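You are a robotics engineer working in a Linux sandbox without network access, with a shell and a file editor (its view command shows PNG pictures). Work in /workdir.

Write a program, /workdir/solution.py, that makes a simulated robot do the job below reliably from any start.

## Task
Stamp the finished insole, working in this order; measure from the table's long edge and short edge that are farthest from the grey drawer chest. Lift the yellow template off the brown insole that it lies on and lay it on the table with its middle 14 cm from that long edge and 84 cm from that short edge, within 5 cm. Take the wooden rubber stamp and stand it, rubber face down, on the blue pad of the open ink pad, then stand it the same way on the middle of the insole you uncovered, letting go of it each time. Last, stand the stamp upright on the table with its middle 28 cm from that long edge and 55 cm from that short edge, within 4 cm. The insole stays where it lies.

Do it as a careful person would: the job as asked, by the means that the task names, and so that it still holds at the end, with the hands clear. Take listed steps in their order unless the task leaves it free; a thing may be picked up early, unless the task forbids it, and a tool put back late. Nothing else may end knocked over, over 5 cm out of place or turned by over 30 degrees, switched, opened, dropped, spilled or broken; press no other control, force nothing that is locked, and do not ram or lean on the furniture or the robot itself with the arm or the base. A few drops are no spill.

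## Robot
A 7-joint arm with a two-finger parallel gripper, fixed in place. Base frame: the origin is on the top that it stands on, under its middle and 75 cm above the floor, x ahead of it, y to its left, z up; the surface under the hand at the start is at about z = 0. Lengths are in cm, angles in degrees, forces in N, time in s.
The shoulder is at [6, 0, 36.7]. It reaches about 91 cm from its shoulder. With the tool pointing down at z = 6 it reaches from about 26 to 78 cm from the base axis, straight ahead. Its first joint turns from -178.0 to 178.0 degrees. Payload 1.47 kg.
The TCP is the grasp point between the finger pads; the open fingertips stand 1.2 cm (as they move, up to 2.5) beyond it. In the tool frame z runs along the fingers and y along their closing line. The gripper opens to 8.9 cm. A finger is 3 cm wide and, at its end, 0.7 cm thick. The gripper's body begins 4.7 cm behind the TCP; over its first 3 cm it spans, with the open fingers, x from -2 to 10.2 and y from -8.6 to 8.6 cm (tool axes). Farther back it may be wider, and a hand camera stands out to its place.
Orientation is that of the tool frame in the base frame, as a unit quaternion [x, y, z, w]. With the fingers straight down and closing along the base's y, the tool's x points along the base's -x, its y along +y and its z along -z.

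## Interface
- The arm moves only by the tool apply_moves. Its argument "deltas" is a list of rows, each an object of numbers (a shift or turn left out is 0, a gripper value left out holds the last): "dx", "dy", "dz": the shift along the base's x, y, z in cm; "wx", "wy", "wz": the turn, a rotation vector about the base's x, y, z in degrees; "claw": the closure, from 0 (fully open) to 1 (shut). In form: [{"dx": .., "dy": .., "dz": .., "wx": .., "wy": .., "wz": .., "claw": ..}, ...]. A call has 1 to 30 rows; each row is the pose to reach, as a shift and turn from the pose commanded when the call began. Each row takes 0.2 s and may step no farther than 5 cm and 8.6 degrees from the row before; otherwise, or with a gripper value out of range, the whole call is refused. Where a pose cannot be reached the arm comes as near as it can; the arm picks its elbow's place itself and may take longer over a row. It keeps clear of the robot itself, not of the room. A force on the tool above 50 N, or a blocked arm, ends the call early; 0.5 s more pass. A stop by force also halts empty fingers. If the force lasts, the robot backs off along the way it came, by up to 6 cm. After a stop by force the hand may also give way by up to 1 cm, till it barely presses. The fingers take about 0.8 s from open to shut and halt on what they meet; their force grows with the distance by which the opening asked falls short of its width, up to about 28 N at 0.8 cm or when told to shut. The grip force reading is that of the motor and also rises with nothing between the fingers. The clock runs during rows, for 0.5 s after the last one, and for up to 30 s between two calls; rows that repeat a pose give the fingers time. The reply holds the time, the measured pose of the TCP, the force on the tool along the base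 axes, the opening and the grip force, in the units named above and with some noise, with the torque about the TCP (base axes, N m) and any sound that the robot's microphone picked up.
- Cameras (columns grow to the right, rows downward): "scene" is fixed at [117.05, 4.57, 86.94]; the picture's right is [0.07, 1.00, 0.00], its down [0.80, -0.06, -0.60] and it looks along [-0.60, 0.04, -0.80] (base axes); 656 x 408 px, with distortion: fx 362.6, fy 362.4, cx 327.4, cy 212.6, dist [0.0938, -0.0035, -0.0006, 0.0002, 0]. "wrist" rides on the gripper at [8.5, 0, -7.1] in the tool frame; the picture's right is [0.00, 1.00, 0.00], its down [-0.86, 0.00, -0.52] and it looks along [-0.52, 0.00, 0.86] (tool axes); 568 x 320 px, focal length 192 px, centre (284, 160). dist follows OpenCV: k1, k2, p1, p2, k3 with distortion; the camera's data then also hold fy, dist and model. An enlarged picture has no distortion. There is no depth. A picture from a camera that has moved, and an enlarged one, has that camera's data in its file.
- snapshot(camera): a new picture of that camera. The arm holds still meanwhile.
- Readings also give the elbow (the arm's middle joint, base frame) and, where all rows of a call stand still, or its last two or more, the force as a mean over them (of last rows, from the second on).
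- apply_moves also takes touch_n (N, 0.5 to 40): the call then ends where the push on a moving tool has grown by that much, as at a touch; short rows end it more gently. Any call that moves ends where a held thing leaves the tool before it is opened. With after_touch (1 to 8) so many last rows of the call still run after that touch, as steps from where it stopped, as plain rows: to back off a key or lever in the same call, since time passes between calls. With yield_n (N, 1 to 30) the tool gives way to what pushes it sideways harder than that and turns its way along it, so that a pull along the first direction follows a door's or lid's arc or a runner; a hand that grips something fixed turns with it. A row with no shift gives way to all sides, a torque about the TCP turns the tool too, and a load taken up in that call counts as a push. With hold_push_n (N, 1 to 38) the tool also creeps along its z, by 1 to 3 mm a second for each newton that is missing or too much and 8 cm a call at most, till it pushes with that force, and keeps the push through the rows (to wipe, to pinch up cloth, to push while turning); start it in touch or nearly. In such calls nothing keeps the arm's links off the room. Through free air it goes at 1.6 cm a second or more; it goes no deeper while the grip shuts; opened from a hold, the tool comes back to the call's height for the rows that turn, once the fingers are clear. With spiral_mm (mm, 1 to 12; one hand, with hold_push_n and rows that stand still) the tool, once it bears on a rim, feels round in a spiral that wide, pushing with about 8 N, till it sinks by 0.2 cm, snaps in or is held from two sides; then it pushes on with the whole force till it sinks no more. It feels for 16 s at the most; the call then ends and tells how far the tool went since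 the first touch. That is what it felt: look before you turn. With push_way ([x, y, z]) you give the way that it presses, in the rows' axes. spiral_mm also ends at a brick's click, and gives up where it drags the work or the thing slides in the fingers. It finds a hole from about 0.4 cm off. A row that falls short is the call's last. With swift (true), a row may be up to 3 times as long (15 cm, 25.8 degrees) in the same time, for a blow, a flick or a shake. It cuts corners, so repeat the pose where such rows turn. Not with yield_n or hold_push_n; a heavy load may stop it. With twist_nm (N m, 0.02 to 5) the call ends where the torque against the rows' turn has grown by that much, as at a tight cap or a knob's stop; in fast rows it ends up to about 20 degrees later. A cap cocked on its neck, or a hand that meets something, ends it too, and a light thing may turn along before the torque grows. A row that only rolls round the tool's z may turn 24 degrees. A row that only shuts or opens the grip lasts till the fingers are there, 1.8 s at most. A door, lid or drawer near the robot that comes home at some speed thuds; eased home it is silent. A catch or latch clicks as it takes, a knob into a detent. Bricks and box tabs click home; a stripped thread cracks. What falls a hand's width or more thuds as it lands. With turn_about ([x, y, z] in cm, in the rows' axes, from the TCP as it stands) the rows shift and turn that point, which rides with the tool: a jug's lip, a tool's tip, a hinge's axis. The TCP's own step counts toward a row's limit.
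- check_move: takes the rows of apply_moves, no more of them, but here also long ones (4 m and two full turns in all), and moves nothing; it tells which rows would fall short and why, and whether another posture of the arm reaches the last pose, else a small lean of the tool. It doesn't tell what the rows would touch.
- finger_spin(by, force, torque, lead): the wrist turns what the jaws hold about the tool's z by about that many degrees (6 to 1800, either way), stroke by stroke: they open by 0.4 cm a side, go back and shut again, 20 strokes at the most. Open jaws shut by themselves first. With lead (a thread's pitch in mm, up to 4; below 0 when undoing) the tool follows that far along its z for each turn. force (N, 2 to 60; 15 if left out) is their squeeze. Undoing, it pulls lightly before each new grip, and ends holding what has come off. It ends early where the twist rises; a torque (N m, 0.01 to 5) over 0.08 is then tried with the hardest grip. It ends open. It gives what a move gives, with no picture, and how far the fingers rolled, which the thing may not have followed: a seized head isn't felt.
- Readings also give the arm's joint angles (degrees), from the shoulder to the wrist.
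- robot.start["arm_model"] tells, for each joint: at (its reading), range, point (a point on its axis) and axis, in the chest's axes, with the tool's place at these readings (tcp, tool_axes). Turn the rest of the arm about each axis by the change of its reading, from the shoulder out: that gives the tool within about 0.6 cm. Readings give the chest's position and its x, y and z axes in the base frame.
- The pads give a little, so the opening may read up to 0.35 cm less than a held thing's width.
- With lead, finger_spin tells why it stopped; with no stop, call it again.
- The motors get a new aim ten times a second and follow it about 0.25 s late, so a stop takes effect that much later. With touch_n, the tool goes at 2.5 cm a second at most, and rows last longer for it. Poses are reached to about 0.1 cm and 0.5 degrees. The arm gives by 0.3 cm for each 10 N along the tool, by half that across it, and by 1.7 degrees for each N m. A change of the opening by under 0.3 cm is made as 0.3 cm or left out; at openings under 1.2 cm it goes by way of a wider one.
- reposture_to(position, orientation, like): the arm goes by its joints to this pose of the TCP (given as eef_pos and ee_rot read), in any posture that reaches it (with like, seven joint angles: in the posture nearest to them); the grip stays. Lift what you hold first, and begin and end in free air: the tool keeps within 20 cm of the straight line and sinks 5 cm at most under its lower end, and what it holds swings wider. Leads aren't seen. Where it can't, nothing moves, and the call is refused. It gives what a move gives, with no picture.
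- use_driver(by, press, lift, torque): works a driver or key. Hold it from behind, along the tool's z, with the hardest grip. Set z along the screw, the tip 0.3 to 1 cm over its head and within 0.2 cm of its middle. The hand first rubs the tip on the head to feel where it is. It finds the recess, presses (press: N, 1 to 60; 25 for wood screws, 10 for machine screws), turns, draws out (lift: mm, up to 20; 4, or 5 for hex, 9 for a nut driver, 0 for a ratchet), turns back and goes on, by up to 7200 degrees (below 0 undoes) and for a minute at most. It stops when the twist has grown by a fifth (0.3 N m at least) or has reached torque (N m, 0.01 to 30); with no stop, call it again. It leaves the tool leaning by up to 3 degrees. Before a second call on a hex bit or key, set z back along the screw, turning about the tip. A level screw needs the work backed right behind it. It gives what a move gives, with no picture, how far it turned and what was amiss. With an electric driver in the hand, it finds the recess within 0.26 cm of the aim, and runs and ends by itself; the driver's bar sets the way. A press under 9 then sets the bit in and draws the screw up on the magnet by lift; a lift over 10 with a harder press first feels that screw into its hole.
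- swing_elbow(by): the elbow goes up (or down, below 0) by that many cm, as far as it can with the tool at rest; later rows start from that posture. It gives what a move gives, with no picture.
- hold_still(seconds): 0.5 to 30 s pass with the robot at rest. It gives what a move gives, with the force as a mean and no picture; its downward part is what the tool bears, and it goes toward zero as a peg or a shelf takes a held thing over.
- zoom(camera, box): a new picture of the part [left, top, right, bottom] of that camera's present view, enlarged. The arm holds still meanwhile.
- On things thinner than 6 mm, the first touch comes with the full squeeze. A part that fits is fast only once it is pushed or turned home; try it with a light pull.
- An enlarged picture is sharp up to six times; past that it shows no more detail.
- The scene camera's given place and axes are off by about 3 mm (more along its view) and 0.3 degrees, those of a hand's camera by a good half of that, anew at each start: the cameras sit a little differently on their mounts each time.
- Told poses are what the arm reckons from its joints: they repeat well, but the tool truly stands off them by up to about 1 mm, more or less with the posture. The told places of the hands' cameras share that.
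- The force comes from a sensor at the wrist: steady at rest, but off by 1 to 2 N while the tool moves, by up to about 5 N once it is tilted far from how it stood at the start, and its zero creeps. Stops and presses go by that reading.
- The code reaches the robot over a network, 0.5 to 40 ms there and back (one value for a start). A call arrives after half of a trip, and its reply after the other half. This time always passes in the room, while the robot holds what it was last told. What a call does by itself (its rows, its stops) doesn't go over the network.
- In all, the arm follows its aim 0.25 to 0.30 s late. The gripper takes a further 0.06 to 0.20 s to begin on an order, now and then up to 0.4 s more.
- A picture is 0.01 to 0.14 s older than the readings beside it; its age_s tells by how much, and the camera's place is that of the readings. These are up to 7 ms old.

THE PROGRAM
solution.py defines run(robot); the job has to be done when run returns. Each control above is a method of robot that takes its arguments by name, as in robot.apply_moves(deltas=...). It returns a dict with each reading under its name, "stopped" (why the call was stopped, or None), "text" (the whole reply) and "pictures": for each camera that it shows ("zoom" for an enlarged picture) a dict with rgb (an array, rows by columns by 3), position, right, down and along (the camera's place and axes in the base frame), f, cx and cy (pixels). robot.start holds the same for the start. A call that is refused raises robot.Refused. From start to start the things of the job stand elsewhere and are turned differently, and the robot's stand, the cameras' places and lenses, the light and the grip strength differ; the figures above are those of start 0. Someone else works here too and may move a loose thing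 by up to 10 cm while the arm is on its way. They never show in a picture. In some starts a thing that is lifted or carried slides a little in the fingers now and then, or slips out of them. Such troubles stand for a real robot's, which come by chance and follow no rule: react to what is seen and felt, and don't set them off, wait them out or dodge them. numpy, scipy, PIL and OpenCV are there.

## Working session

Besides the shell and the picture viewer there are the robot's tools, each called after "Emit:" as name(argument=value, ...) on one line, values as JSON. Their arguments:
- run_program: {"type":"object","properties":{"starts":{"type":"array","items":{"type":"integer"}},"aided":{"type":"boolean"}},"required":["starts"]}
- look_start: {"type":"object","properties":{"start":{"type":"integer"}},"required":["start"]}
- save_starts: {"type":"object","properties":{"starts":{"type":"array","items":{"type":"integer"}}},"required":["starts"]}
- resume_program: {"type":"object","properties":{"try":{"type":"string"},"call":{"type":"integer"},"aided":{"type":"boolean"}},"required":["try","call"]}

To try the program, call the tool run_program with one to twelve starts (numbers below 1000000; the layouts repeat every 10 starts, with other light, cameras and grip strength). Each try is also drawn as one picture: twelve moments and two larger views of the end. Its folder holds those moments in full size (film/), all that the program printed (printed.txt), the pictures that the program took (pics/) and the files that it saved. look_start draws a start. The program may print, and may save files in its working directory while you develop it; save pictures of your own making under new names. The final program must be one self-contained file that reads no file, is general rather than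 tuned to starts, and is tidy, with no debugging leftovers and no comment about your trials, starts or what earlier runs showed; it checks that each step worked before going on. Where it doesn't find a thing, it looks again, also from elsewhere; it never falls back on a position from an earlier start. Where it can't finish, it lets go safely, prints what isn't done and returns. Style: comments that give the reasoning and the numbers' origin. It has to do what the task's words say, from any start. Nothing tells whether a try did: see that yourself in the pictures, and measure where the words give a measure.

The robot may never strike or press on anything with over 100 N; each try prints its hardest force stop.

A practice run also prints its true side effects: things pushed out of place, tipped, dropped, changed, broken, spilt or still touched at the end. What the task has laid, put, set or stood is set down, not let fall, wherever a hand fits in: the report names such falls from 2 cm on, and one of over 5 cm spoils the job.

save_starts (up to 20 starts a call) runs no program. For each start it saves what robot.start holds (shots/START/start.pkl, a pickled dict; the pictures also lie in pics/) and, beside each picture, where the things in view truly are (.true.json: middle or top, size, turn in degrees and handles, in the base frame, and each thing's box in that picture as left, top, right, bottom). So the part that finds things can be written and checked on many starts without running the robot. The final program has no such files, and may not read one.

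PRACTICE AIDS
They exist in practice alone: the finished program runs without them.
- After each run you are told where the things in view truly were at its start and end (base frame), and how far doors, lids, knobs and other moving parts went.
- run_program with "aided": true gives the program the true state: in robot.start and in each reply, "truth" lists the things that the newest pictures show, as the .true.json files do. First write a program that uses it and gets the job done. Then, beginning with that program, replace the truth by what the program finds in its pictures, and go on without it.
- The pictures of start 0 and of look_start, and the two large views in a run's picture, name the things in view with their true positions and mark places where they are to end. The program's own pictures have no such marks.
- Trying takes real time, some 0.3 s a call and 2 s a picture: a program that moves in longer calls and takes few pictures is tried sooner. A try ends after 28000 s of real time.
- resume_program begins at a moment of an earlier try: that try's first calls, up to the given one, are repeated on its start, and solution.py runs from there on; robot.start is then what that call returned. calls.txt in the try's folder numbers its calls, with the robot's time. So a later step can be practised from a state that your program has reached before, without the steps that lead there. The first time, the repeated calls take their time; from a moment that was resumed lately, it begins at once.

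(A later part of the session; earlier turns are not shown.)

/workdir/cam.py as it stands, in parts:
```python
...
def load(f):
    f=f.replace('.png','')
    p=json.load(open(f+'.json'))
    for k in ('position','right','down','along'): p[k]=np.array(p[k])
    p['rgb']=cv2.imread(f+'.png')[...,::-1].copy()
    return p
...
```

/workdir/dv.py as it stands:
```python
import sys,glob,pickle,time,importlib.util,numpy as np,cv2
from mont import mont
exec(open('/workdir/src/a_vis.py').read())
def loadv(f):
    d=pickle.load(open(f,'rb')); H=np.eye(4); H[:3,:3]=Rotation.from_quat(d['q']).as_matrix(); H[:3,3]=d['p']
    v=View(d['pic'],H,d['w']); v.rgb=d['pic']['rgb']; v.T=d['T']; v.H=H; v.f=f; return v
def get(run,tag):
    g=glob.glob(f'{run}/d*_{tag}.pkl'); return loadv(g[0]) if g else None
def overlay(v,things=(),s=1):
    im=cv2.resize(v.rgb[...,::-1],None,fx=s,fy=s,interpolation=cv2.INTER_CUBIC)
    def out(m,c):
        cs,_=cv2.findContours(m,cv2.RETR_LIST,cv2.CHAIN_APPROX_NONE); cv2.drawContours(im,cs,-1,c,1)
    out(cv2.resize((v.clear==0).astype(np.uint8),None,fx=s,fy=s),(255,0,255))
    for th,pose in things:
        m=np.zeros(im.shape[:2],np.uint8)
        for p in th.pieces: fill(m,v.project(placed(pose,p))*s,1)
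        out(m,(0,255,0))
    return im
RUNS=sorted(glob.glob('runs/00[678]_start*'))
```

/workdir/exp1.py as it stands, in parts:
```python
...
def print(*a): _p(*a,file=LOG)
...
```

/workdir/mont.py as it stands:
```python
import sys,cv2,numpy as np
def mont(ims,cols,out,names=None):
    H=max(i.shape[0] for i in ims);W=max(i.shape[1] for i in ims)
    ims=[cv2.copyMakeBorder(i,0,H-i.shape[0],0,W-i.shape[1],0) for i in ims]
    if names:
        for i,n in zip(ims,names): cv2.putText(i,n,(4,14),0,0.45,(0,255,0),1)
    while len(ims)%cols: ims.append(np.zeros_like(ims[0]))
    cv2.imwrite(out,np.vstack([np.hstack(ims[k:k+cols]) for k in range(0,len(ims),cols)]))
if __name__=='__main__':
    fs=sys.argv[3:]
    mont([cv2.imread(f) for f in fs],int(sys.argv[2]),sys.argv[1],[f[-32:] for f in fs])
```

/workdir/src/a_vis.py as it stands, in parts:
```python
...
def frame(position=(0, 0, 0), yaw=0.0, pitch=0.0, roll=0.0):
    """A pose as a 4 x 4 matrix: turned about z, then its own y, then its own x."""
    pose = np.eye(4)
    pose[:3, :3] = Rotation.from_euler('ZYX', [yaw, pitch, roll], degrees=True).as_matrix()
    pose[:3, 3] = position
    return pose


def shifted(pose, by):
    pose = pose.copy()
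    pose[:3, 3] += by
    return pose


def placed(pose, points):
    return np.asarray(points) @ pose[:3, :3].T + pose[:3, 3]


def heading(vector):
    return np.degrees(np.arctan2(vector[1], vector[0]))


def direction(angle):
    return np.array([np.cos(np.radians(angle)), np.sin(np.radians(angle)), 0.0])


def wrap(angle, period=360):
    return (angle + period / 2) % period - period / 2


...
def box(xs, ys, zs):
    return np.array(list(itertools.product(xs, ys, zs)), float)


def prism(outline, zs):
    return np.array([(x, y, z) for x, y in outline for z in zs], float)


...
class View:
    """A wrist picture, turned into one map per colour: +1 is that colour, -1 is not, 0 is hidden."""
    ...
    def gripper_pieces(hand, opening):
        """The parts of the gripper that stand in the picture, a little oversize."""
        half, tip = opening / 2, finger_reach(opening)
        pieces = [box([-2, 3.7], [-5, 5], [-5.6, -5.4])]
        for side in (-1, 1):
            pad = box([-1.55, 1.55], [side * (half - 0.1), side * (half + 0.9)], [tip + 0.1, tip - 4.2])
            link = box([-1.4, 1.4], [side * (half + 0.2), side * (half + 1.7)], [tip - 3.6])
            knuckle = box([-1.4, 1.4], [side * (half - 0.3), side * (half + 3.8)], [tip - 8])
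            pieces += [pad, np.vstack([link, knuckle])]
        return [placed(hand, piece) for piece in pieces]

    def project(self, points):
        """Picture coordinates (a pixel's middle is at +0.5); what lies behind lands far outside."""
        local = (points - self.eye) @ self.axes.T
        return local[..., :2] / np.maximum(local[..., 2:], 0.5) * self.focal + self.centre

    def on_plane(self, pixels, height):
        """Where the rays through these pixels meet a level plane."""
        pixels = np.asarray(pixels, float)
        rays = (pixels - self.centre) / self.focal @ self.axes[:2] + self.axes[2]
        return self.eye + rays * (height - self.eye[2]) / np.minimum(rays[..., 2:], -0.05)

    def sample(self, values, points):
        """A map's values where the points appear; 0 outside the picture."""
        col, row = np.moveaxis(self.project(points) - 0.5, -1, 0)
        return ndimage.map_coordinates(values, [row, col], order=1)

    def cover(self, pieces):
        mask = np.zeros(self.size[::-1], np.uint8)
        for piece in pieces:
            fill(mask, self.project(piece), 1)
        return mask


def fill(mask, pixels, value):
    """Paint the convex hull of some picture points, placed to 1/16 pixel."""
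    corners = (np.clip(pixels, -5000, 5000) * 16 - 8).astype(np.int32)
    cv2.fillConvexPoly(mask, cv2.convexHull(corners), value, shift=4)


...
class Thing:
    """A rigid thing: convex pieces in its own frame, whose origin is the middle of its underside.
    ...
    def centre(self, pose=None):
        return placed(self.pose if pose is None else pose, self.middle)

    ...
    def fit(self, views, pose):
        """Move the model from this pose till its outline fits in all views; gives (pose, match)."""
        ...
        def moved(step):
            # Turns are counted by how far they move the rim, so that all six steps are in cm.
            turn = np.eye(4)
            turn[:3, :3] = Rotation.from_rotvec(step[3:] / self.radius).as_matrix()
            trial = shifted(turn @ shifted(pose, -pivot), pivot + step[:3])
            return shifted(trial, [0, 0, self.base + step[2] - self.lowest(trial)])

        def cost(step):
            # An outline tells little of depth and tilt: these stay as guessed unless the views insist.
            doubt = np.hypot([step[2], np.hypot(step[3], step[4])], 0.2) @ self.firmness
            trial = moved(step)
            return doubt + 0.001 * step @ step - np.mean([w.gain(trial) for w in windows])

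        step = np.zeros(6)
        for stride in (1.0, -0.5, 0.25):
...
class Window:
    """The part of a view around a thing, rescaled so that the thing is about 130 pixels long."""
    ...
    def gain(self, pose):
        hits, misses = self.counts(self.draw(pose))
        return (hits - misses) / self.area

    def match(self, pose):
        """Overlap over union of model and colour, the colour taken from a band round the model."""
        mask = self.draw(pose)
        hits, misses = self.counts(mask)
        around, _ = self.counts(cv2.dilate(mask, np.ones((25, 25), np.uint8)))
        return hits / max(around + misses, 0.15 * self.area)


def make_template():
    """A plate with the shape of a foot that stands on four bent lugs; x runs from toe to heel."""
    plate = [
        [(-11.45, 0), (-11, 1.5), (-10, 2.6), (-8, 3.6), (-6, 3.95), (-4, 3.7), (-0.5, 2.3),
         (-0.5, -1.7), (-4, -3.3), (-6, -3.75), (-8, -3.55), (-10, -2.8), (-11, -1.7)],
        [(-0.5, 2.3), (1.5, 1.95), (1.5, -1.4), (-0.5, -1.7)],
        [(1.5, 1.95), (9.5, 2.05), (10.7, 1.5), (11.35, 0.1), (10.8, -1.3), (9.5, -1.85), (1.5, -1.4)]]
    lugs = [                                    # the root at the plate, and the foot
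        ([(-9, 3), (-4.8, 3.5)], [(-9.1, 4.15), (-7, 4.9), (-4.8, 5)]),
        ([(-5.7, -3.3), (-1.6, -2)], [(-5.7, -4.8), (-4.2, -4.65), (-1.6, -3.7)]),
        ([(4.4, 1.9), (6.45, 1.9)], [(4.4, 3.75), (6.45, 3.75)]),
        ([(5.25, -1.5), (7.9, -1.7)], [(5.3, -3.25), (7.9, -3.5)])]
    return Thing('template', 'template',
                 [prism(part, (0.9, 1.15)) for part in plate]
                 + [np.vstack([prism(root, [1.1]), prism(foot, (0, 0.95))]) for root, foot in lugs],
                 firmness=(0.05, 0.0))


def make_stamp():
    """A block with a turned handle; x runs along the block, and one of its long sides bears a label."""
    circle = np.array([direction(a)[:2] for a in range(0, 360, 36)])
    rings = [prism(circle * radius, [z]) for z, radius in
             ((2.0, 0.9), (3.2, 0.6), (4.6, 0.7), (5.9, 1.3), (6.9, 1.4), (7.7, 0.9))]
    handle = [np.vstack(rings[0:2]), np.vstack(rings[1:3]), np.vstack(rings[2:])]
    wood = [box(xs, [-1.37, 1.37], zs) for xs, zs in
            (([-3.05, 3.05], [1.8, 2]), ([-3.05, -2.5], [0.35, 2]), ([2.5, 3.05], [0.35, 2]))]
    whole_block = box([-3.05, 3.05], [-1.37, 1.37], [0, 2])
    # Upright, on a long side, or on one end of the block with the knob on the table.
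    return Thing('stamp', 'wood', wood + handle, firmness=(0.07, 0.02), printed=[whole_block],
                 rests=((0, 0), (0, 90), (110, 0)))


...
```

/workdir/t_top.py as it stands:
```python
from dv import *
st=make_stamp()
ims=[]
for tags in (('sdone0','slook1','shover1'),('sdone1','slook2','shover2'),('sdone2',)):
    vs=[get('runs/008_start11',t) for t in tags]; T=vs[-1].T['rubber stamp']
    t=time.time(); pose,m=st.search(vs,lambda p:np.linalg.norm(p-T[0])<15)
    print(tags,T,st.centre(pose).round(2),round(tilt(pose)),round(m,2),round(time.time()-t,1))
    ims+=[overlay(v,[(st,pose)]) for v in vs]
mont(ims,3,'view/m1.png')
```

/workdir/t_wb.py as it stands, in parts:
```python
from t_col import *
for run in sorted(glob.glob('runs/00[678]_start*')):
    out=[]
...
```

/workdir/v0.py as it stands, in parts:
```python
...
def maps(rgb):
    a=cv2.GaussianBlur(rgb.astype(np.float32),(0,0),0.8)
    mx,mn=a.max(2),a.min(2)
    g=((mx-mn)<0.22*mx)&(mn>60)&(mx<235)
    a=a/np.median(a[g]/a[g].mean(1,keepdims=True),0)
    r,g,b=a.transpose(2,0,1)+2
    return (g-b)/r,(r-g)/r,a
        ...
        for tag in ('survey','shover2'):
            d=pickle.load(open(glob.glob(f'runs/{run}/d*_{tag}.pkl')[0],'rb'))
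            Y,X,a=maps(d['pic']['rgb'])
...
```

View /workdir/view/m1.png

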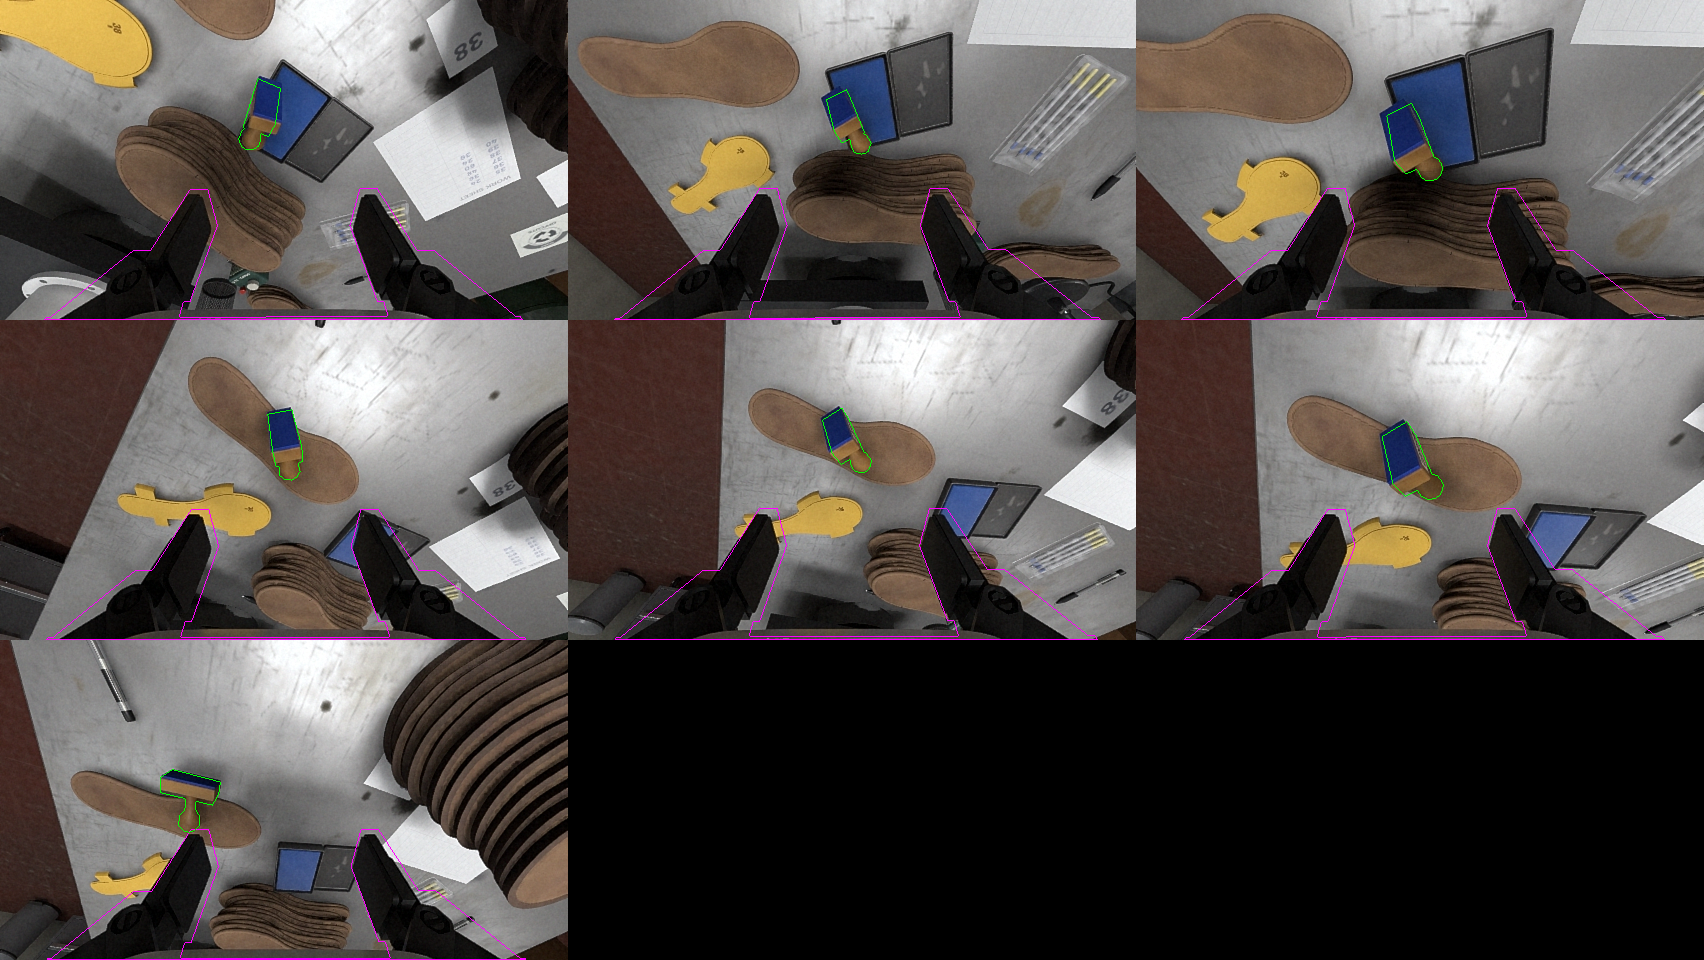

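```bash
cd /workdir; python3 - <<'E'
s=open('src/a_vis.py').read()
s=s.replace("""            doubt = np.hypot([step[2], np.hypot(step[3], step[4])], 0.2) @ self.firmness
            trial = moved(step)
            return doubt + 0.001 * step @ step - np.mean([w.gain(trial) for w in windows])
""","""            doubt = np.hypot([step[2], np.hypot(step[3], step[4])], 0.2) @ self.firmness
            sunk = max(-step[2], 0)
            trial = moved(step)
            return doubt + 0.3 * sunk + 0.001 * step @ step - np.mean([w.gain(trial) for w in windows])
""").replace("firmness=(0.07, 0.02)","firmness=(0.015, 0.02)")
open('src/a_vis.py','w').write(s)
E
python3 t_top.py; python3 - <<'E'
from dv import *
ims=[]
for run in('008_start7','008_start9','008_start15'):
    for t in('survey','survey2','survey3'):
        v=get('runs/'+run,t); c=v.T['right marking template'][0]; px=v.project(c); r=60
        M=np.array([[110/r,0,110-(px[0]-.5)*110/r],[0,110/r,110-(px[1]-.5)*110/r]])
        ims+=[cv2.warpAffine(v.rgb[...,::-1],M,(220,220),flags=cv2.INTER_CUBIC),cv2.cvtColor(cv2.warpAffine(((v.maps['template']+1)*127).astype(np.uint8),M,(220,220)),cv2.COLOR_GRAY2BGR)]
        u=v.project(placed(frame(c,108),[-5,0,0.5])).astype(int); print(run,t,v.rgb[min(u[1],319),u[0]])
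mont(ims,6,'view/m1.png')
E
```

```text
('sdone0', 'slook1', 'shover1') (array([42. ,  0.2,  3.8]), -131.0, 111) [41.13  0.15  2.74] 111 0.73 2.6
('sdone1', 'slook2', 'shover2') (array([48.3, 18.6,  3.1]), -122.0, 112) [47.84 18.47  2.54] 113 0.83 3.2
('sdone2',) (array([51.4, 16.5,  1.7]), -84.0, 84) [50.86 16.76  1.39] 90 0.85 1.1
008_start7 survey [225 179  80]
008_start7 survey2 [84 66 25]
008_start7 survey3 [205 162  71]
008_start9 survey [213 161  65]
008_start9 survey2 [199 150  60]
008_start9 survey3 [247 191  80]
008_start15 survey [211 172  75]
008_start15 survey2 [173 147  84]
008_start15 survey3 [216 178  76]
```

View /workdir/view/m1.png

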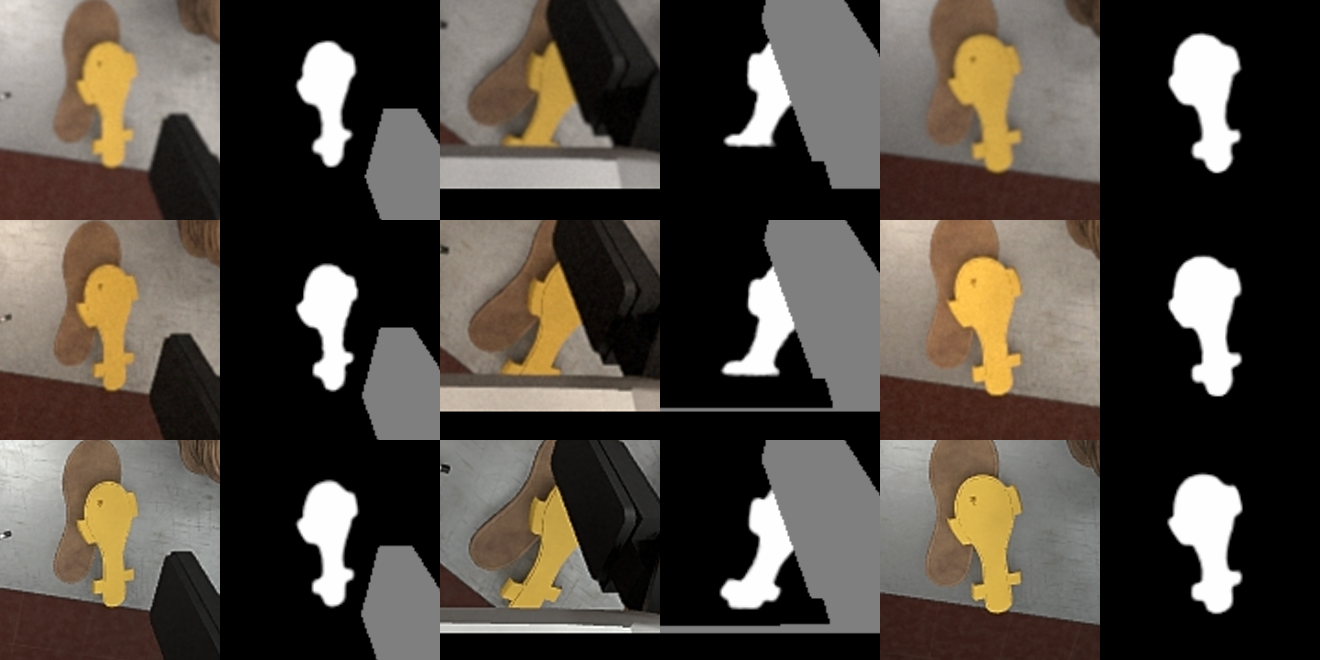

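```bash
cd /workdir; sed -i 's/pieces = \[box(\[-2, 3.7\], \[-5, 5\], \[-5.6, -5.4\])\]/pieces = [box([-2, 3.7], [-4, 4], [-7, -4.75])]/' src/a_vis.py
cat > src/b_map.py <<'E'


def measure_insole(view, places):
    """The brown patch that covers most of these places, as a flat Thing with x along it; or None."""
    step = 0.2
    offsets = np.arange(-22, 22, step)
    origin = places.mean(0)[:2]
    grid = np.stack([*np.meshgrid(origin[0] + offsets, origin[1] + offsets, indexing='ij'),
                     np.full((len(offsets),) * 2, INSOLE_TOP)], -1)
    brown = ndimage.binary_opening(view.sample(view.maps['leather'], grid) > 0, iterations=3)
    labels, _ = ndimage.label(brown)
    under = labels[tuple(((places[:, :2] - origin - offsets[0]) / step).astype(int).T)]
    if not under.any():
        return None
    patch = grid[labels == np.bincount(under[under > 0]).argmax()]
    pose = frame(patch.mean(0), heading(np.linalg.eigh(np.cov(patch[:, :2].T))[1][:, 1]))
    local = placed(np.linalg.inv(pose), patch)
    low, high = local.min(0), local.max(0)
    if not (21 < high[0] - low[0] < 30 and 7 < high[1] - low[1] < 11.5):
        return None                             # not the size of one whole insole
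    local -= (low + high) / 2
    slices = [local[abs(local[:, 0] - x) < 1.6, :2] for x in np.linspace(1.5, -1.5, 9) + np.linspace(
        local[:, 0].min(), local[:, 0].max(), 9)]
    insole = Thing('insole', 'leather', [prism(cv2.convexHull(part.astype(np.float32))[:, 0], [0])
                                         for part in slices], firmness=(1, 1), base=INSOLE_TOP)
    insole.pose = pose @ frame((low + high) / 2)
    return insole


# ---------------------------------------------------------------- the table

def find_corner(views):
    """The corner that the task measures from, with x out over the short edge and y over the long one.

    The grey drawer chest stands behind the robot and to its right, so the edges meant are the long
    one on the robot's left and the short one ahead.  They show as grey table beside red floor.
    """
    points = []
    for view in views:
        table, floor = (cv2.morphologyEx((view.maps[name] > 0).astype(np.uint8), cv2.MORPH_OPEN,
                                         np.ones((5, 5), np.uint8)) for name in ('table', 'floor'))
        rim = table > cv2.erode(table, np.ones((3, 3), np.uint8))
        rows, cols = np.nonzero(rim & (cv2.dilate(floor, np.ones((7, 7), np.uint8)) > 0))
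        points.append(view.on_plane(np.c_[cols, rows] + 0.5, 0))
    points = np.vstack(points)

    def edge(normal):
        """The fullest line across this normal: (its points, its offset)."""
        offsets = points @ normal
        bins = np.arange(15, 150, 0.25)
        counts = np.convolve(np.histogram(offsets, bins)[0], np.ones(3), 'same')
        return counts.max(), bins[counts.argmax()] + 0.125

    yaw = max(np.arange(-30, 30, 0.25), key=lambda a: edge(direction(a))[0] + edge(direction(a + 90))[0])
    (on_short, x), (on_long, y) = edge(direction(yaw)), edge(direction(yaw + 90))
    return frame(yaw=yaw) @ frame((x, y, 0)) if min(on_short, on_long) > 30 else None


class Clutter:
    """How high things may stand on the table, in cells of 1 cm.

    Space counts as free once a picture has shown table, floor or a thing of the job through it.
    What is left holds everything else, with room to spare.
    """
    ORIGIN = np.array([0, -50])

    def __init__(self):
        self.cells = np.stack(np.meshgrid(np.arange(110) + self.ORIGIN[0], np.arange(100) + self.ORIGIN[1],
                                          np.arange(20) + 0.3, indexing='ij'), -1).astype(np.float32)
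        self.seen = np.zeros(self.cells.shape[:3], bool)
        self.free = self.seen.copy()
        self.height = np.zeros(self.cells.shape[:2])

    def carve(self, view):
        see_through = np.maximum.reduce([view.maps[k] for k in ('table', 'floor', 'template', 'wood')]) > 0
        # Specks of these colours on the stacks must not drill holes into them.
        see_through = cv2.morphologyEx(see_through.astype(np.uint8), cv2.MORPH_CLOSE, np.ones((3, 3), np.uint8))
        see_through = cv2.morphologyEx(see_through, cv2.MORPH_OPEN, np.ones((5, 5), np.uint8))
        state = view.sample((1.0 + see_through) * view.clear, self.cells)
        self.seen |= state > 0.9
        self.free |= state > 1.9
        self.height = np.cumprod(self.seen & ~self.free, axis=2).sum(2).astype(float)
E
cat > dv.py <<'E'
import sys,glob,pickle,time,importlib.util,numpy as np,cv2
from mont import mont
INSOLE_TOP=0.8
exec(open('/workdir/src/a_vis.py').read()+open('/workdir/src/b_map.py').read())
def loadv(f):
    d=pickle.load(open(f,'rb')); H=np.eye(4); H[:3,:3]=Rotation.from_quat(d['q']).as_matrix(); H[:3,3]=d['p']
    v=View(d['pic'],H,d['w']); v.rgb=d['pic']['rgb']; v.T=d['T']; v.H=H; v.f=f; return v
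def get(run,tag):
    g=glob.glob(f'{run}/d*_{tag}.pkl'); return loadv(g[0]) if g else None
def overlay(v,things=(),s=1):
    im=cv2.resize(v.rgb[...,::-1],None,fx=s,fy=s,interpolation=cv2.INTER_CUBIC)
    def out(m,c):
        cs,_=cv2.findContours(m,cv2.RETR_LIST,cv2.CHAIN_APPROX_NONE); cv2.drawContours(im,cs,-1,c,1)
    out(cv2.resize((v.clear==0).astype(np.uint8),None,fx=s,fy=s),(255,0,255))
    for th,pose in things:
        m=np.zeros(im.shape[:2],np.uint8)
        for p in th.pieces: fill(m,v.project(placed(pose,p))*s,1)
        out(m,(0,255,0))
    return im
def hmap(h,s=5):
    im=cv2.applyColorMap((np.clip(h/20,0,1)*255).astype(np.uint8),cv2.COLORMAP_TURBO); im[h==0]=255
    im=cv2.resize(im,None,fx=s,fy=s,interpolation=0)
    for x in range(0,110,10): im[x*s,::3]=0; cv2.putText(im,str(x),(0,x*s+10),0,0.35,(0,0,0))
    for y in range(0,100,10): im[::3,y*s]=0; cv2.putText(im,str(y-50),(y*s,10),0,0.35,(0,0,0))
    return im
RUNS=sorted(glob.glob('runs/00[678]_start*'))
E
cat > t_map.py <<'E'
from dv import *
tp=make_template()
ims=[]
for run in RUNS:
    vs=[v for v in (get(run,t) for t in('survey','survey2','survey3')) if v]
    c=find_corner(vs)
    v=get(run,'ilook'); s=''
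    if v and v.T['right marking template'][0][0]<34:
        ins=measure_insole(v,placed(frame((42.6,23.8,0.5),108),tp.points))
        s='none' if ins is None else (ins.centre().round(2),round(heading(ins.pose[:,0]),1),v.T['right insole'][:2],round(ins.fit([v],ins.pose)[1],2))
    print(run[5:],c[:2,3].round(2),heading(c[:,0]),s)
    if run[5:] in('008_start9','008_start14','008_start13'):
        cl=Clutter(); t=time.time()
        for v in vs: cl.carve(v)
        print(time.time()-t); a=hmap(cl.height)
        for t in('tlook','thover','ttop','ilook','slook0','shover0'): cl.carve(get(run,t))
        ims+=[a,hmap(cl.height)]
mont(ims[0::2]+ims[1::2],3,'view/m1.png')
E
python3 t_map.py
```

```text
006_start3 [114.62  34.62] 0.0 (array([47.35, 19.14,  0.8 ]), np.float64(93.1), (array([47.6, 18.9,  0.6]), -88.0), 0.99)
007_start0 [115.12  34.88] 0.0 
007_start1 [114.38  34.12] 0.0 (array([47.88, 18.74,  0.8 ]), np.float64(91.1), (array([48. , 19. ,  0.6]), -90.0), 0.99)
007_start2 [114.12  34.38] 0.0 (array([47.53, 18.82,  0.8 ]), np.float64(93.2), (array([47.9, 19. ,  0.6]), -88.0), 1.0)
007_start4 [115.12  34.62] 0.0 (array([47.81, 19.13,  0.8 ]), np.float64(92.1), (array([48. , 19. ,  0.6]), -89.0), 0.99)
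007_start5 [115.22  34.88] 0.25 
007_start6 [114.52  33.88] -0.25 (array([47.98, 18.84,  0.8 ]), np.float64(91.1), (array([48. , 19. ,  0.6]), -90.0), 0.99)
008_start10 [115.38  34.88] 0.0 
008_start11 [114.78  34.62] -0.25 (array([48.12, 19.24,  0.8 ]), np.float64(90.8), (array([48.1, 19. ,  0.6]), -90.0), 0.99)
008_start12 [114.78  34.37] -0.25 (array([47.89, 18.74,  0.8 ]), np.float64(90.0), (array([48.1, 19. ,  0.6]), -91.0), 0.99)
008_start13 [114.88  34.38] 0.0 (array([47.95, 18.74,  0.8 ]), np.float64(90.4), (array([48.1, 19. ,  0.6]), -91.0), 1.0)
0.18984031677246094
008_start14 [115.03  34.37] -0.25 (array([47.99, 19.13,  0.8 ]), np.float64(90.9), (array([48.1, 19. ,  0.6]), -90.0), 0.99)
0.2218017578125
008_start15 [114.88  34.38] 0.0 
008_start5 [114.97  34.88] 0.25 
008_start7 [114.73  34.63] 0.25 
008_start8 [115.38  34.88] 0.0 (array([48.18, 19.04,  0.8 ]), np.float64(90.1), (array([48.1, 18.9,  0.6]), -91.0), 0.99)
008_start9 [114.43  34.13] -0.5 (array([47.82, 19.04,  0.8 ]), np.float64(90.8), (array([48.1, 19. ,  0.6]), -90.0), 0.99)
0.11697578430175781
```

View /workdir/view/m1.png

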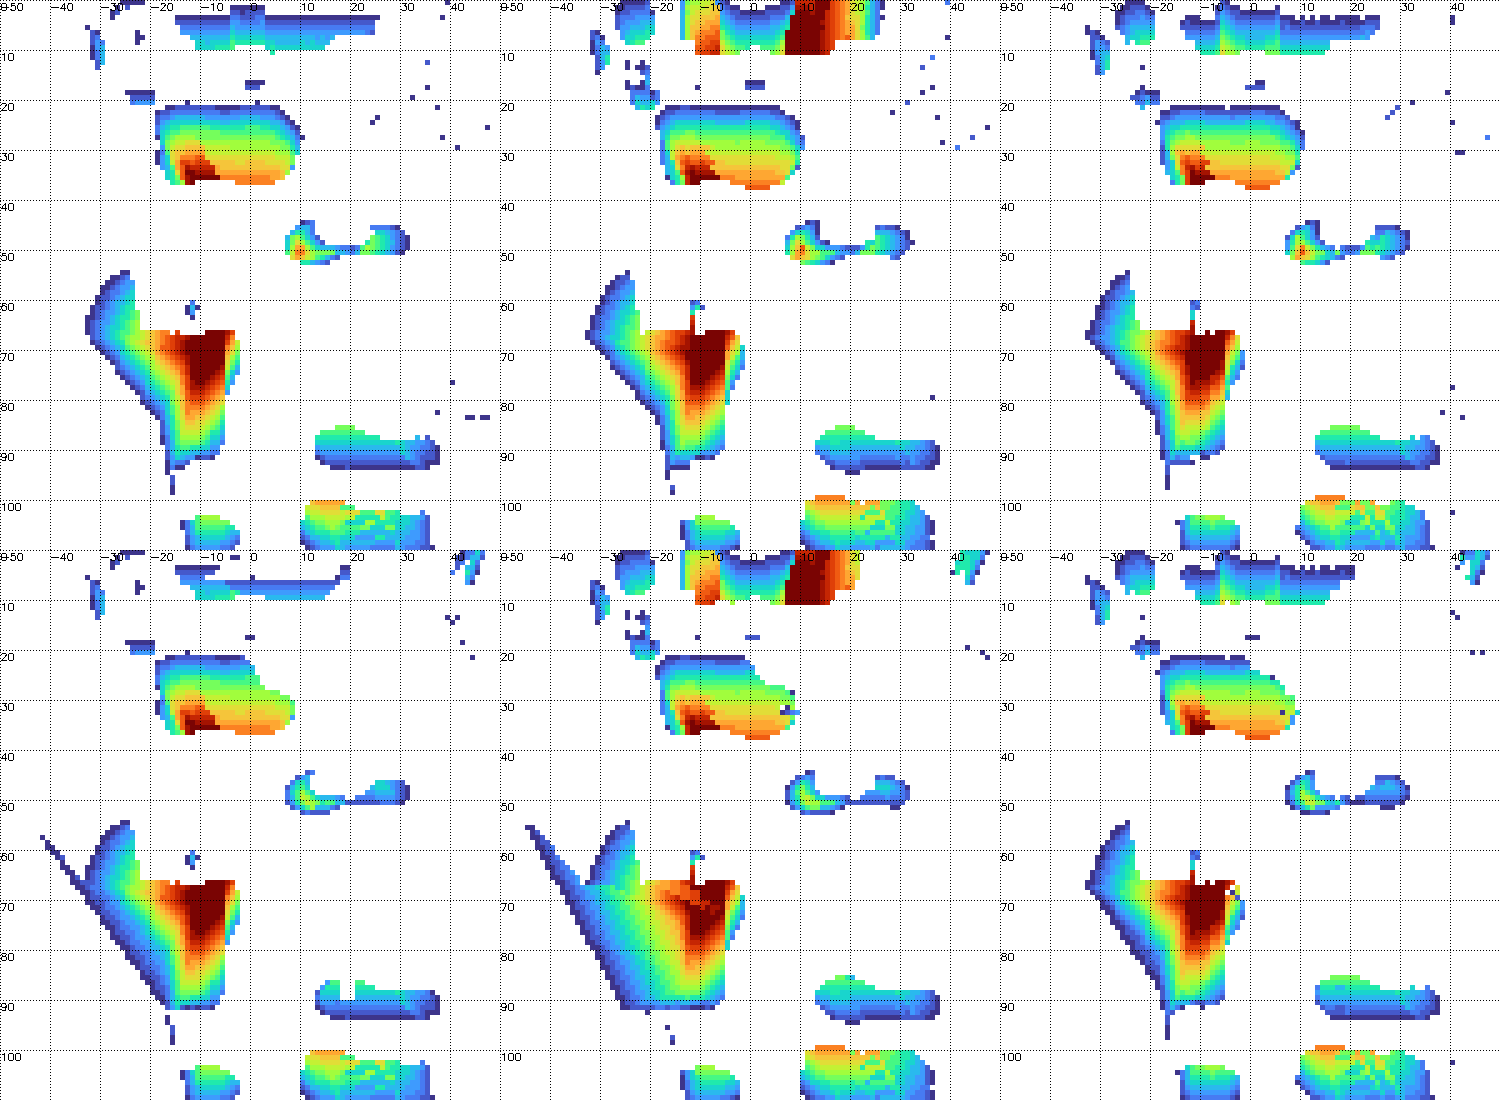

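```bash
cd /workdir; cat > t_slide.py <<'E'
from dv import *
st=make_stamp()
for run in RUNS:
    out=[]
    for t in('sheld0','scarry0','sheld1','scarry1','sheld2','scarry2'):
        v=get(run,t)
        if not v: continue
        T=v.T['rubber stamp']
        knob=v.H[:3,3]+v.H[:3,2]*-0.0
        p0=frame(v.H[:3,3]-[0,0,6.7],T[1]); 
        w=Window(st,v,p0,3); ds=np.arange(-1,3.6,0.25)
        g=[w.gain(shifted(p0,[0,0,-d])) for d in ds]; d=ds[np.argmax(g)]
        out.append('%5.2f(%4.1f) m%.2f %.2f'%(d,v.H[2,3]-6.7-T[0][2]+3.85,w.match(p0),w.match(shifted(p0,[0,0,-d]))))
    print(run[5:].ljust(11),'|'.join(out),flush=True)
E
python3 t_slide.py
```

```text
006_start3   0.50(-0.1) m0.78 0.83| 0.25( 0.0) m0.83 0.86| 1.25(-0.1) m0.71 0.71| 0.25(-0.1) m0.91 0.92| 0.25(-0.2) m0.80 0.80| 0.25(-0.2) m0.85 0.86
007_start0   0.25(-0.0) m0.88 0.92| 0.00(-0.0) m0.94 0.94| 0.00( 0.1) m0.77 0.77| 0.75( 0.1) m0.75 0.78| 0.75(-0.0) m0.85 0.87| 0.00(-0.0) m0.90 0.90
007_start1   0.50(-0.1) m0.80 0.89| 0.50(-0.1) m0.88 0.95| 1.75( 0.1) m0.75 0.84| 0.50(-0.0) m0.87 0.93| 1.25(-0.1) m0.76 0.84| 0.50(-0.1) m0.79 0.87
007_start2   1.00(-0.1) m0.72 0.74| 0.00(-0.0) m0.79 0.79| 1.00( 0.0) m0.65 0.67| 0.00(-0.0) m0.84 0.84| 0.75(-0.1) m0.80 0.81| 0.00(-0.0) m0.83 0.83
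007_start4   0.00(-0.0) m0.88 0.88| 0.00(-0.1) m0.87 0.87| 0.00(-0.1) m0.90 0.90| 0.25(-0.0) m0.82 0.82|-0.25(-0.1) m0.78 0.79| 0.00(-0.1) m0.78 0.78
007_start5  
007_start6   1.50( 0.0) m0.79 0.90| 1.00( 0.0) m0.82 0.93| 1.75(-0.0) m0.74 0.86| 0.25(-0.1) m0.89 0.91| 1.00(-0.2) m0.78 0.84| 0.25(-0.2) m0.84 0.89
008_start10  0.75(-0.1) m0.81 0.87| 0.25(-0.0) m0.91 0.92| 0.75(-0.1) m0.78 0.82| 1.25(-0.1) m0.79 0.83| 1.00(-0.1) m0.81 0.85| 0.75(-0.0) m0.85 0.85
008_start11  3.50( 2.9) m0.37 0.67| 3.50( 1.6) m0.34 0.48| 3.50(-0.1) m0.10 0.00| 3.50(-0.1) m0.08 0.00| 1.00( 4.3) m0.26 0.30|-1.00( 4.9) m0.00 0.00
008_start12  0.25(-0.1) m0.89 0.90| 0.25(-0.0) m0.89 0.89| 1.25( 0.1) m0.76 0.78| 0.00( 0.1) m0.92 0.92| 0.25(-0.1) m0.83 0.83| 0.00(-0.1) m0.86 0.86
008_start13  1.00(-0.0) m0.82 0.89| 0.25( 0.0) m0.93 0.96| 1.25(-0.1) m0.83 0.88| 0.25(-0.0) m0.91 0.92| 0.50(-0.1) m0.81 0.83| 0.25(-0.1) m0.83 0.85
008_start14  0.50(-0.0) m0.83 0.86| 0.25( 0.0) m0.83 0.86| 1.00( 0.8) m0.74 0.88| 1.25( 0.8) m0.68 0.84| 0.00(-0.1) m0.81 0.81| 0.00(-0.0) m0.81 0.81
008_start15  0.25(-0.2) m0.90 0.91| 0.00(-0.1) m0.85 0.85| 1.00(-0.1) m0.81 0.82| 0.25(-0.1) m0.93 0.94| 0.75(-0.1) m0.80 0.84| 0.00(-0.1) m0.87 0.87
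008_start5   0.75(-0.0) m0.86 0.91| 0.25(-0.0) m0.93 0.95| 1.25(-0.0) m0.79 0.81| 0.00( 0.0) m0.90 0.90| 1.00(-0.0) m0.78 0.82| 0.00(-0.1) m0.84 0.84
008_start7   3.50( 3.0) m0.44 0.79| 3.50( 3.0) m0.43 0.78| 0.25(-0.1) m0.80 0.82| 0.25(-0.0) m0.88 0.91| 1.00(-0.1) m0.74 0.82| 0.75(-0.1) m0.78 0.82
008_start8   0.75(-0.1) m0.82 0.90| 0.25(-0.1) m0.91 0.94| 0.00(-0.0) m0.73 0.73| 0.25(-0.1) m0.89 0.90| 0.25(-0.1) m0.74 0.76| 0.25(-0.0) m0.78 0.78
008_start9   0.75(-0.1) m0.83 0.93| 0.25(-0.1) m0.90 0.94| 1.25(-0.0) m0.77 0.78| 0.25(-0.0) m0.91 0.94| 0.25(-0.0) m0.81 0.82| 0.25(-0.0) m0.80 0.83
```

```bash
cd /workdir; python3 - <<'E'
from dv import *
ims=[]
for run in('007_start6','007_start1','008_start14','008_start9'):
    a=[];b=[]
    for t in('sheld0','scarry0','sheld1','scarry1','sheld2','scarry2'):
        v=get('runs/'+run,t); sl=np.s_[110:270,214:354]
        a.append(cv2.resize((255*(v.rgb[sl][...,::-1]/255)**0.7).astype(np.uint8),None,fx=1.1,fy=1.1)); b.append(cv2.resize(cv2.cvtColor(((v.maps['wood'][sl]+1)*127).astype(np.uint8),cv2.COLOR_GRAY2BGR),None,fx=1.1,fy=1.1))
    for k in range(3): ims+=a[2*k:2*k+2]+b[2*k:2*k+2]
mont(ims,12,'view/m1.png')
E
```

```text
(no output)
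```

View /workdir/view/m1.png

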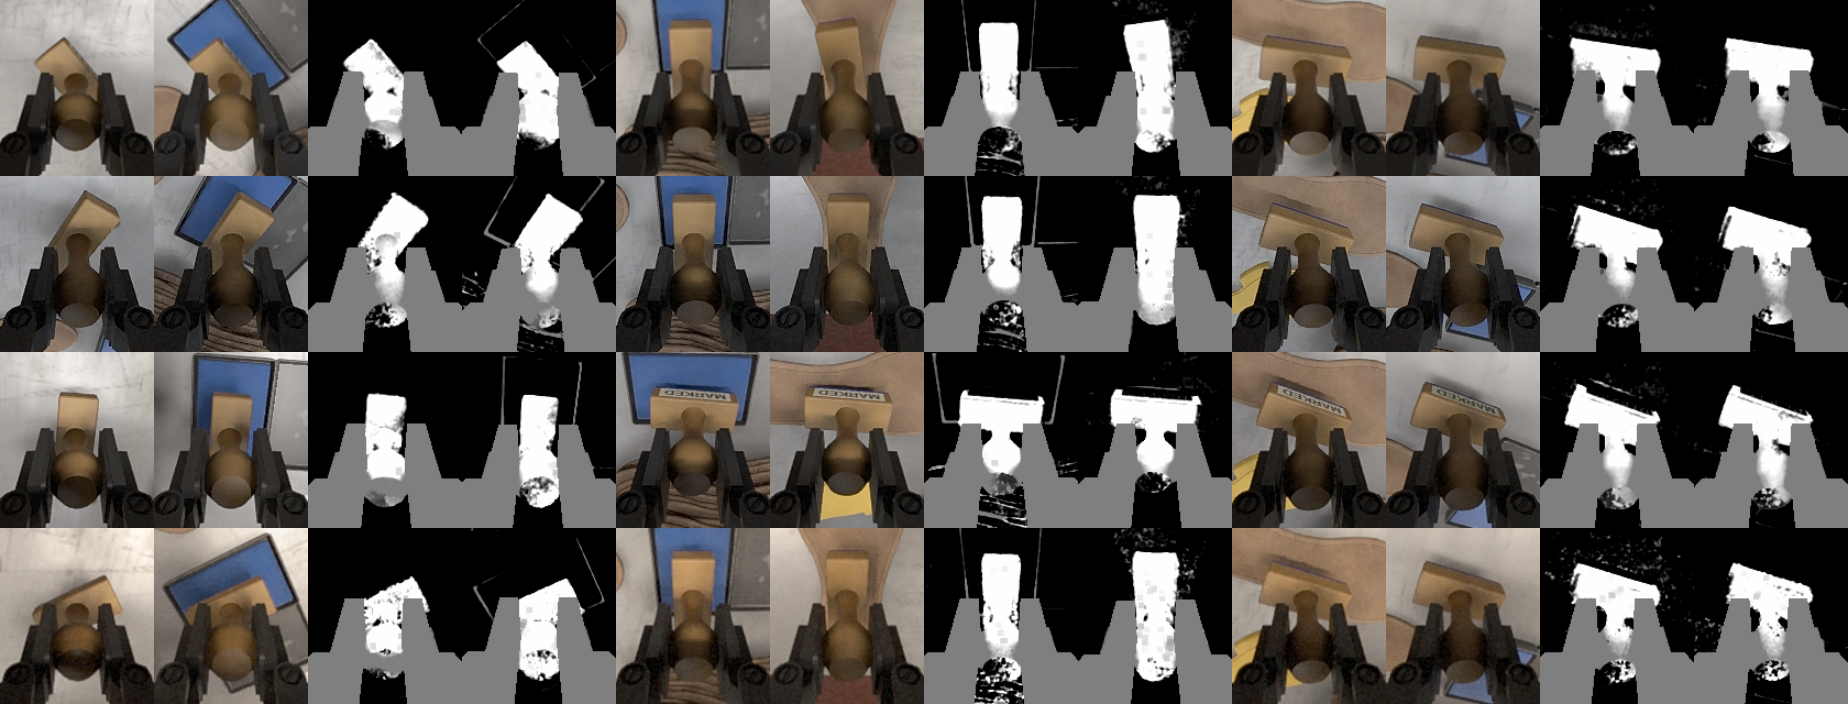

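```bash
cd /workdir; python3 - <<'E'
s=open('src/a_vis.py').read()
s=s.replace('''def make_template():''','''class Hold:
    """Watches a held thing.  The camera rides with the hand, so its outline must stay put."""

    def __init__(self, thing, view, hand):
        self.colour, self.first = thing.colour, view.maps[thing.colour]
        self.per_cm = view.focal / ((thing.centre() - view.eye) @ view.axes[2])
        outline = view.cover([placed(thing.pose, piece) for piece in thing.pieces])
        # Between the jaws it is too dark for colours.
        jaws = view.cover([placed(hand, box([-1.7, 1.7], [-2, 2], [-2.5, 0.8]))])
        self.watched = (ndimage.distance_transform_edt(outline == 0) < 1.5 * self.per_cm) & (jaws == 0)

    def slide(self, view):
        """How far the outline has moved across the line of sight since the grip closed."""
        now, farthest = view.maps[self.colour], 0.0
        for one, other in ((self.first, now), (now, self.first)):
            solid = ndimage.binary_opening((one > 0.5) & self.watched, np.ones((5, 5)))
            away = ndimage.distance_transform_edt(ndimage.uniform_filter(other, 3) < -0.3)
            farthest = max(farthest, away[solid].max(initial=0))
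        return farthest / self.per_cm


def make_template():''')
open('src/a_vis.py','w').write(s)
E
cat > t_slide.py <<'E'
from dv import *
st=make_stamp(); tp=make_template()
for run in RUNS:
    out=[]
    for k in '012':
        v,w=get(run,'sheld'+k),get(run,'scarry'+k)
        if not w: continue
        st.pose=frame(v.H[:3,3]-[0,0,6.7],v.T['rubber stamp'][1])
        rel=lambda v:(placed(np.linalg.inv(v.H),v.T['rubber stamp'][0]),wrap(v.T['rubber stamp'][1]-heading(v.H[:,1]),180))
        out.append('%.2f (true %.1f %3.0f)'%(Hold(st,v,v.H).slide(w),np.linalg.norm(rel(v)[0]-rel(w)[0]),wrap(rel(v)[1]-rel(w)[1],180)))
    v,w=get(run,'tgrip'),get(run,'theld')
    if w:
        c,y,_=v.T['right marking template']; tp.pose=frame(c-[0,0,0.5],y+180)
        rel=lambda v:placed(np.linalg.inv(v.H),v.T['right marking template'][0])
        out.append('tpl %.2f (true %.1f)'%(Hold(tp,v,v.H).slide(w),np.linalg.norm(rel(v)-rel(w))))
    print(run[5:].ljust(11),' | '.join(out),flush=True)
v,w=get('runs/007_start1','sheld0'),get('runs/008_start11','sheld0'); st.pose=frame(v.H[:3,3]-[0,0,6.7],v.T['rubber stamp'][1]); print(Hold(st,v,v.H).slide(w))
E
python3 t_slide.py
```

```text
006_start3  0.15 (true 0.1   0) | 0.27 (true 0.1   1) | 0.07 (true 0.1   0) | tpl 1.69 (true 0.8)
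007_start0  0.07 (true 0.0  -0) | 0.30 (true 0.0   4) | 0.19 (true 0.0   0) | tpl 1.75 (true 3.8)
007_start1  0.10 (true 0.1  -0) | 0.20 (true 0.1   1) | 0.30 (true 0.2   0) | tpl 0.14 (true 0.2)
007_start2  0.07 (true 0.1   0) | 0.20 (true 0.2   0) | 0.10 (true 0.1   0) | tpl 0.19 (true 0.3)
007_start4  0.14 (true 0.1  -0) | 0.19 (true 0.1  -0) | 0.07 (true 0.1  -1) | tpl 0.29 (true 0.4)
007_start5  
007_start6  0.07 (true 0.1   0) | 0.54 (true 0.1  -9) | 0.10 (true 0.1   1) | tpl 0.25 (true 0.3)
008_start10 0.10 (true 0.1  -0) | 0.13 (true 0.1   0) | 0.15 (true 0.1  -0) | tpl 1.20 (true 2.7)
008_start11 1.05 (true 3.5  21) | 0.00 (true 0.1   1) | 3.45 (true 16.5  -0) | tpl 0.18 (true 0.2)
008_start12 0.10 (true 0.1  -1) | 0.24 (true 0.0  -0) | 0.07 (true 0.0   1) | tpl 0.26 (true 0.1)
008_start13 0.14 (true 0.0   0) | 0.20 (true 0.1   1) | 0.07 (true 0.1   0) | tpl 0.28 (true 0.5)
008_start14 0.25 (true 0.1   0) | 0.15 (true 0.1   0) | 0.10 (true 0.1  -0) | tpl 0.17 (true 0.3)
008_start15 0.10 (true 0.1  -0) | 0.20 (true 0.0  -0) | 0.20 (true 0.1  -0) | tpl 1.22 (true 3.3)
008_start5  0.14 (true 0.1   1) | 0.14 (true 0.1  -0) | 0.19 (true 0.1   1) | tpl 1.39 (true 0.9)
008_start7  0.46 (true 0.4  -3) | 0.19 (true 0.1   0) | 0.36 (true 0.2   1) | tpl 1.11 (true 1.6)
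008_start8  0.14 (true 0.1   0) | 0.19 (true 0.1  -0) | 0.15 (true 0.1   0) | tpl 0.30 (true 0.1)
008_start9  0.07 (true 0.1   0) | 0.24 (true 0.1  -0) | 0.07 (true 0.1   1) | tpl 0.13 (true 0.3)
1.4823074679643216
```

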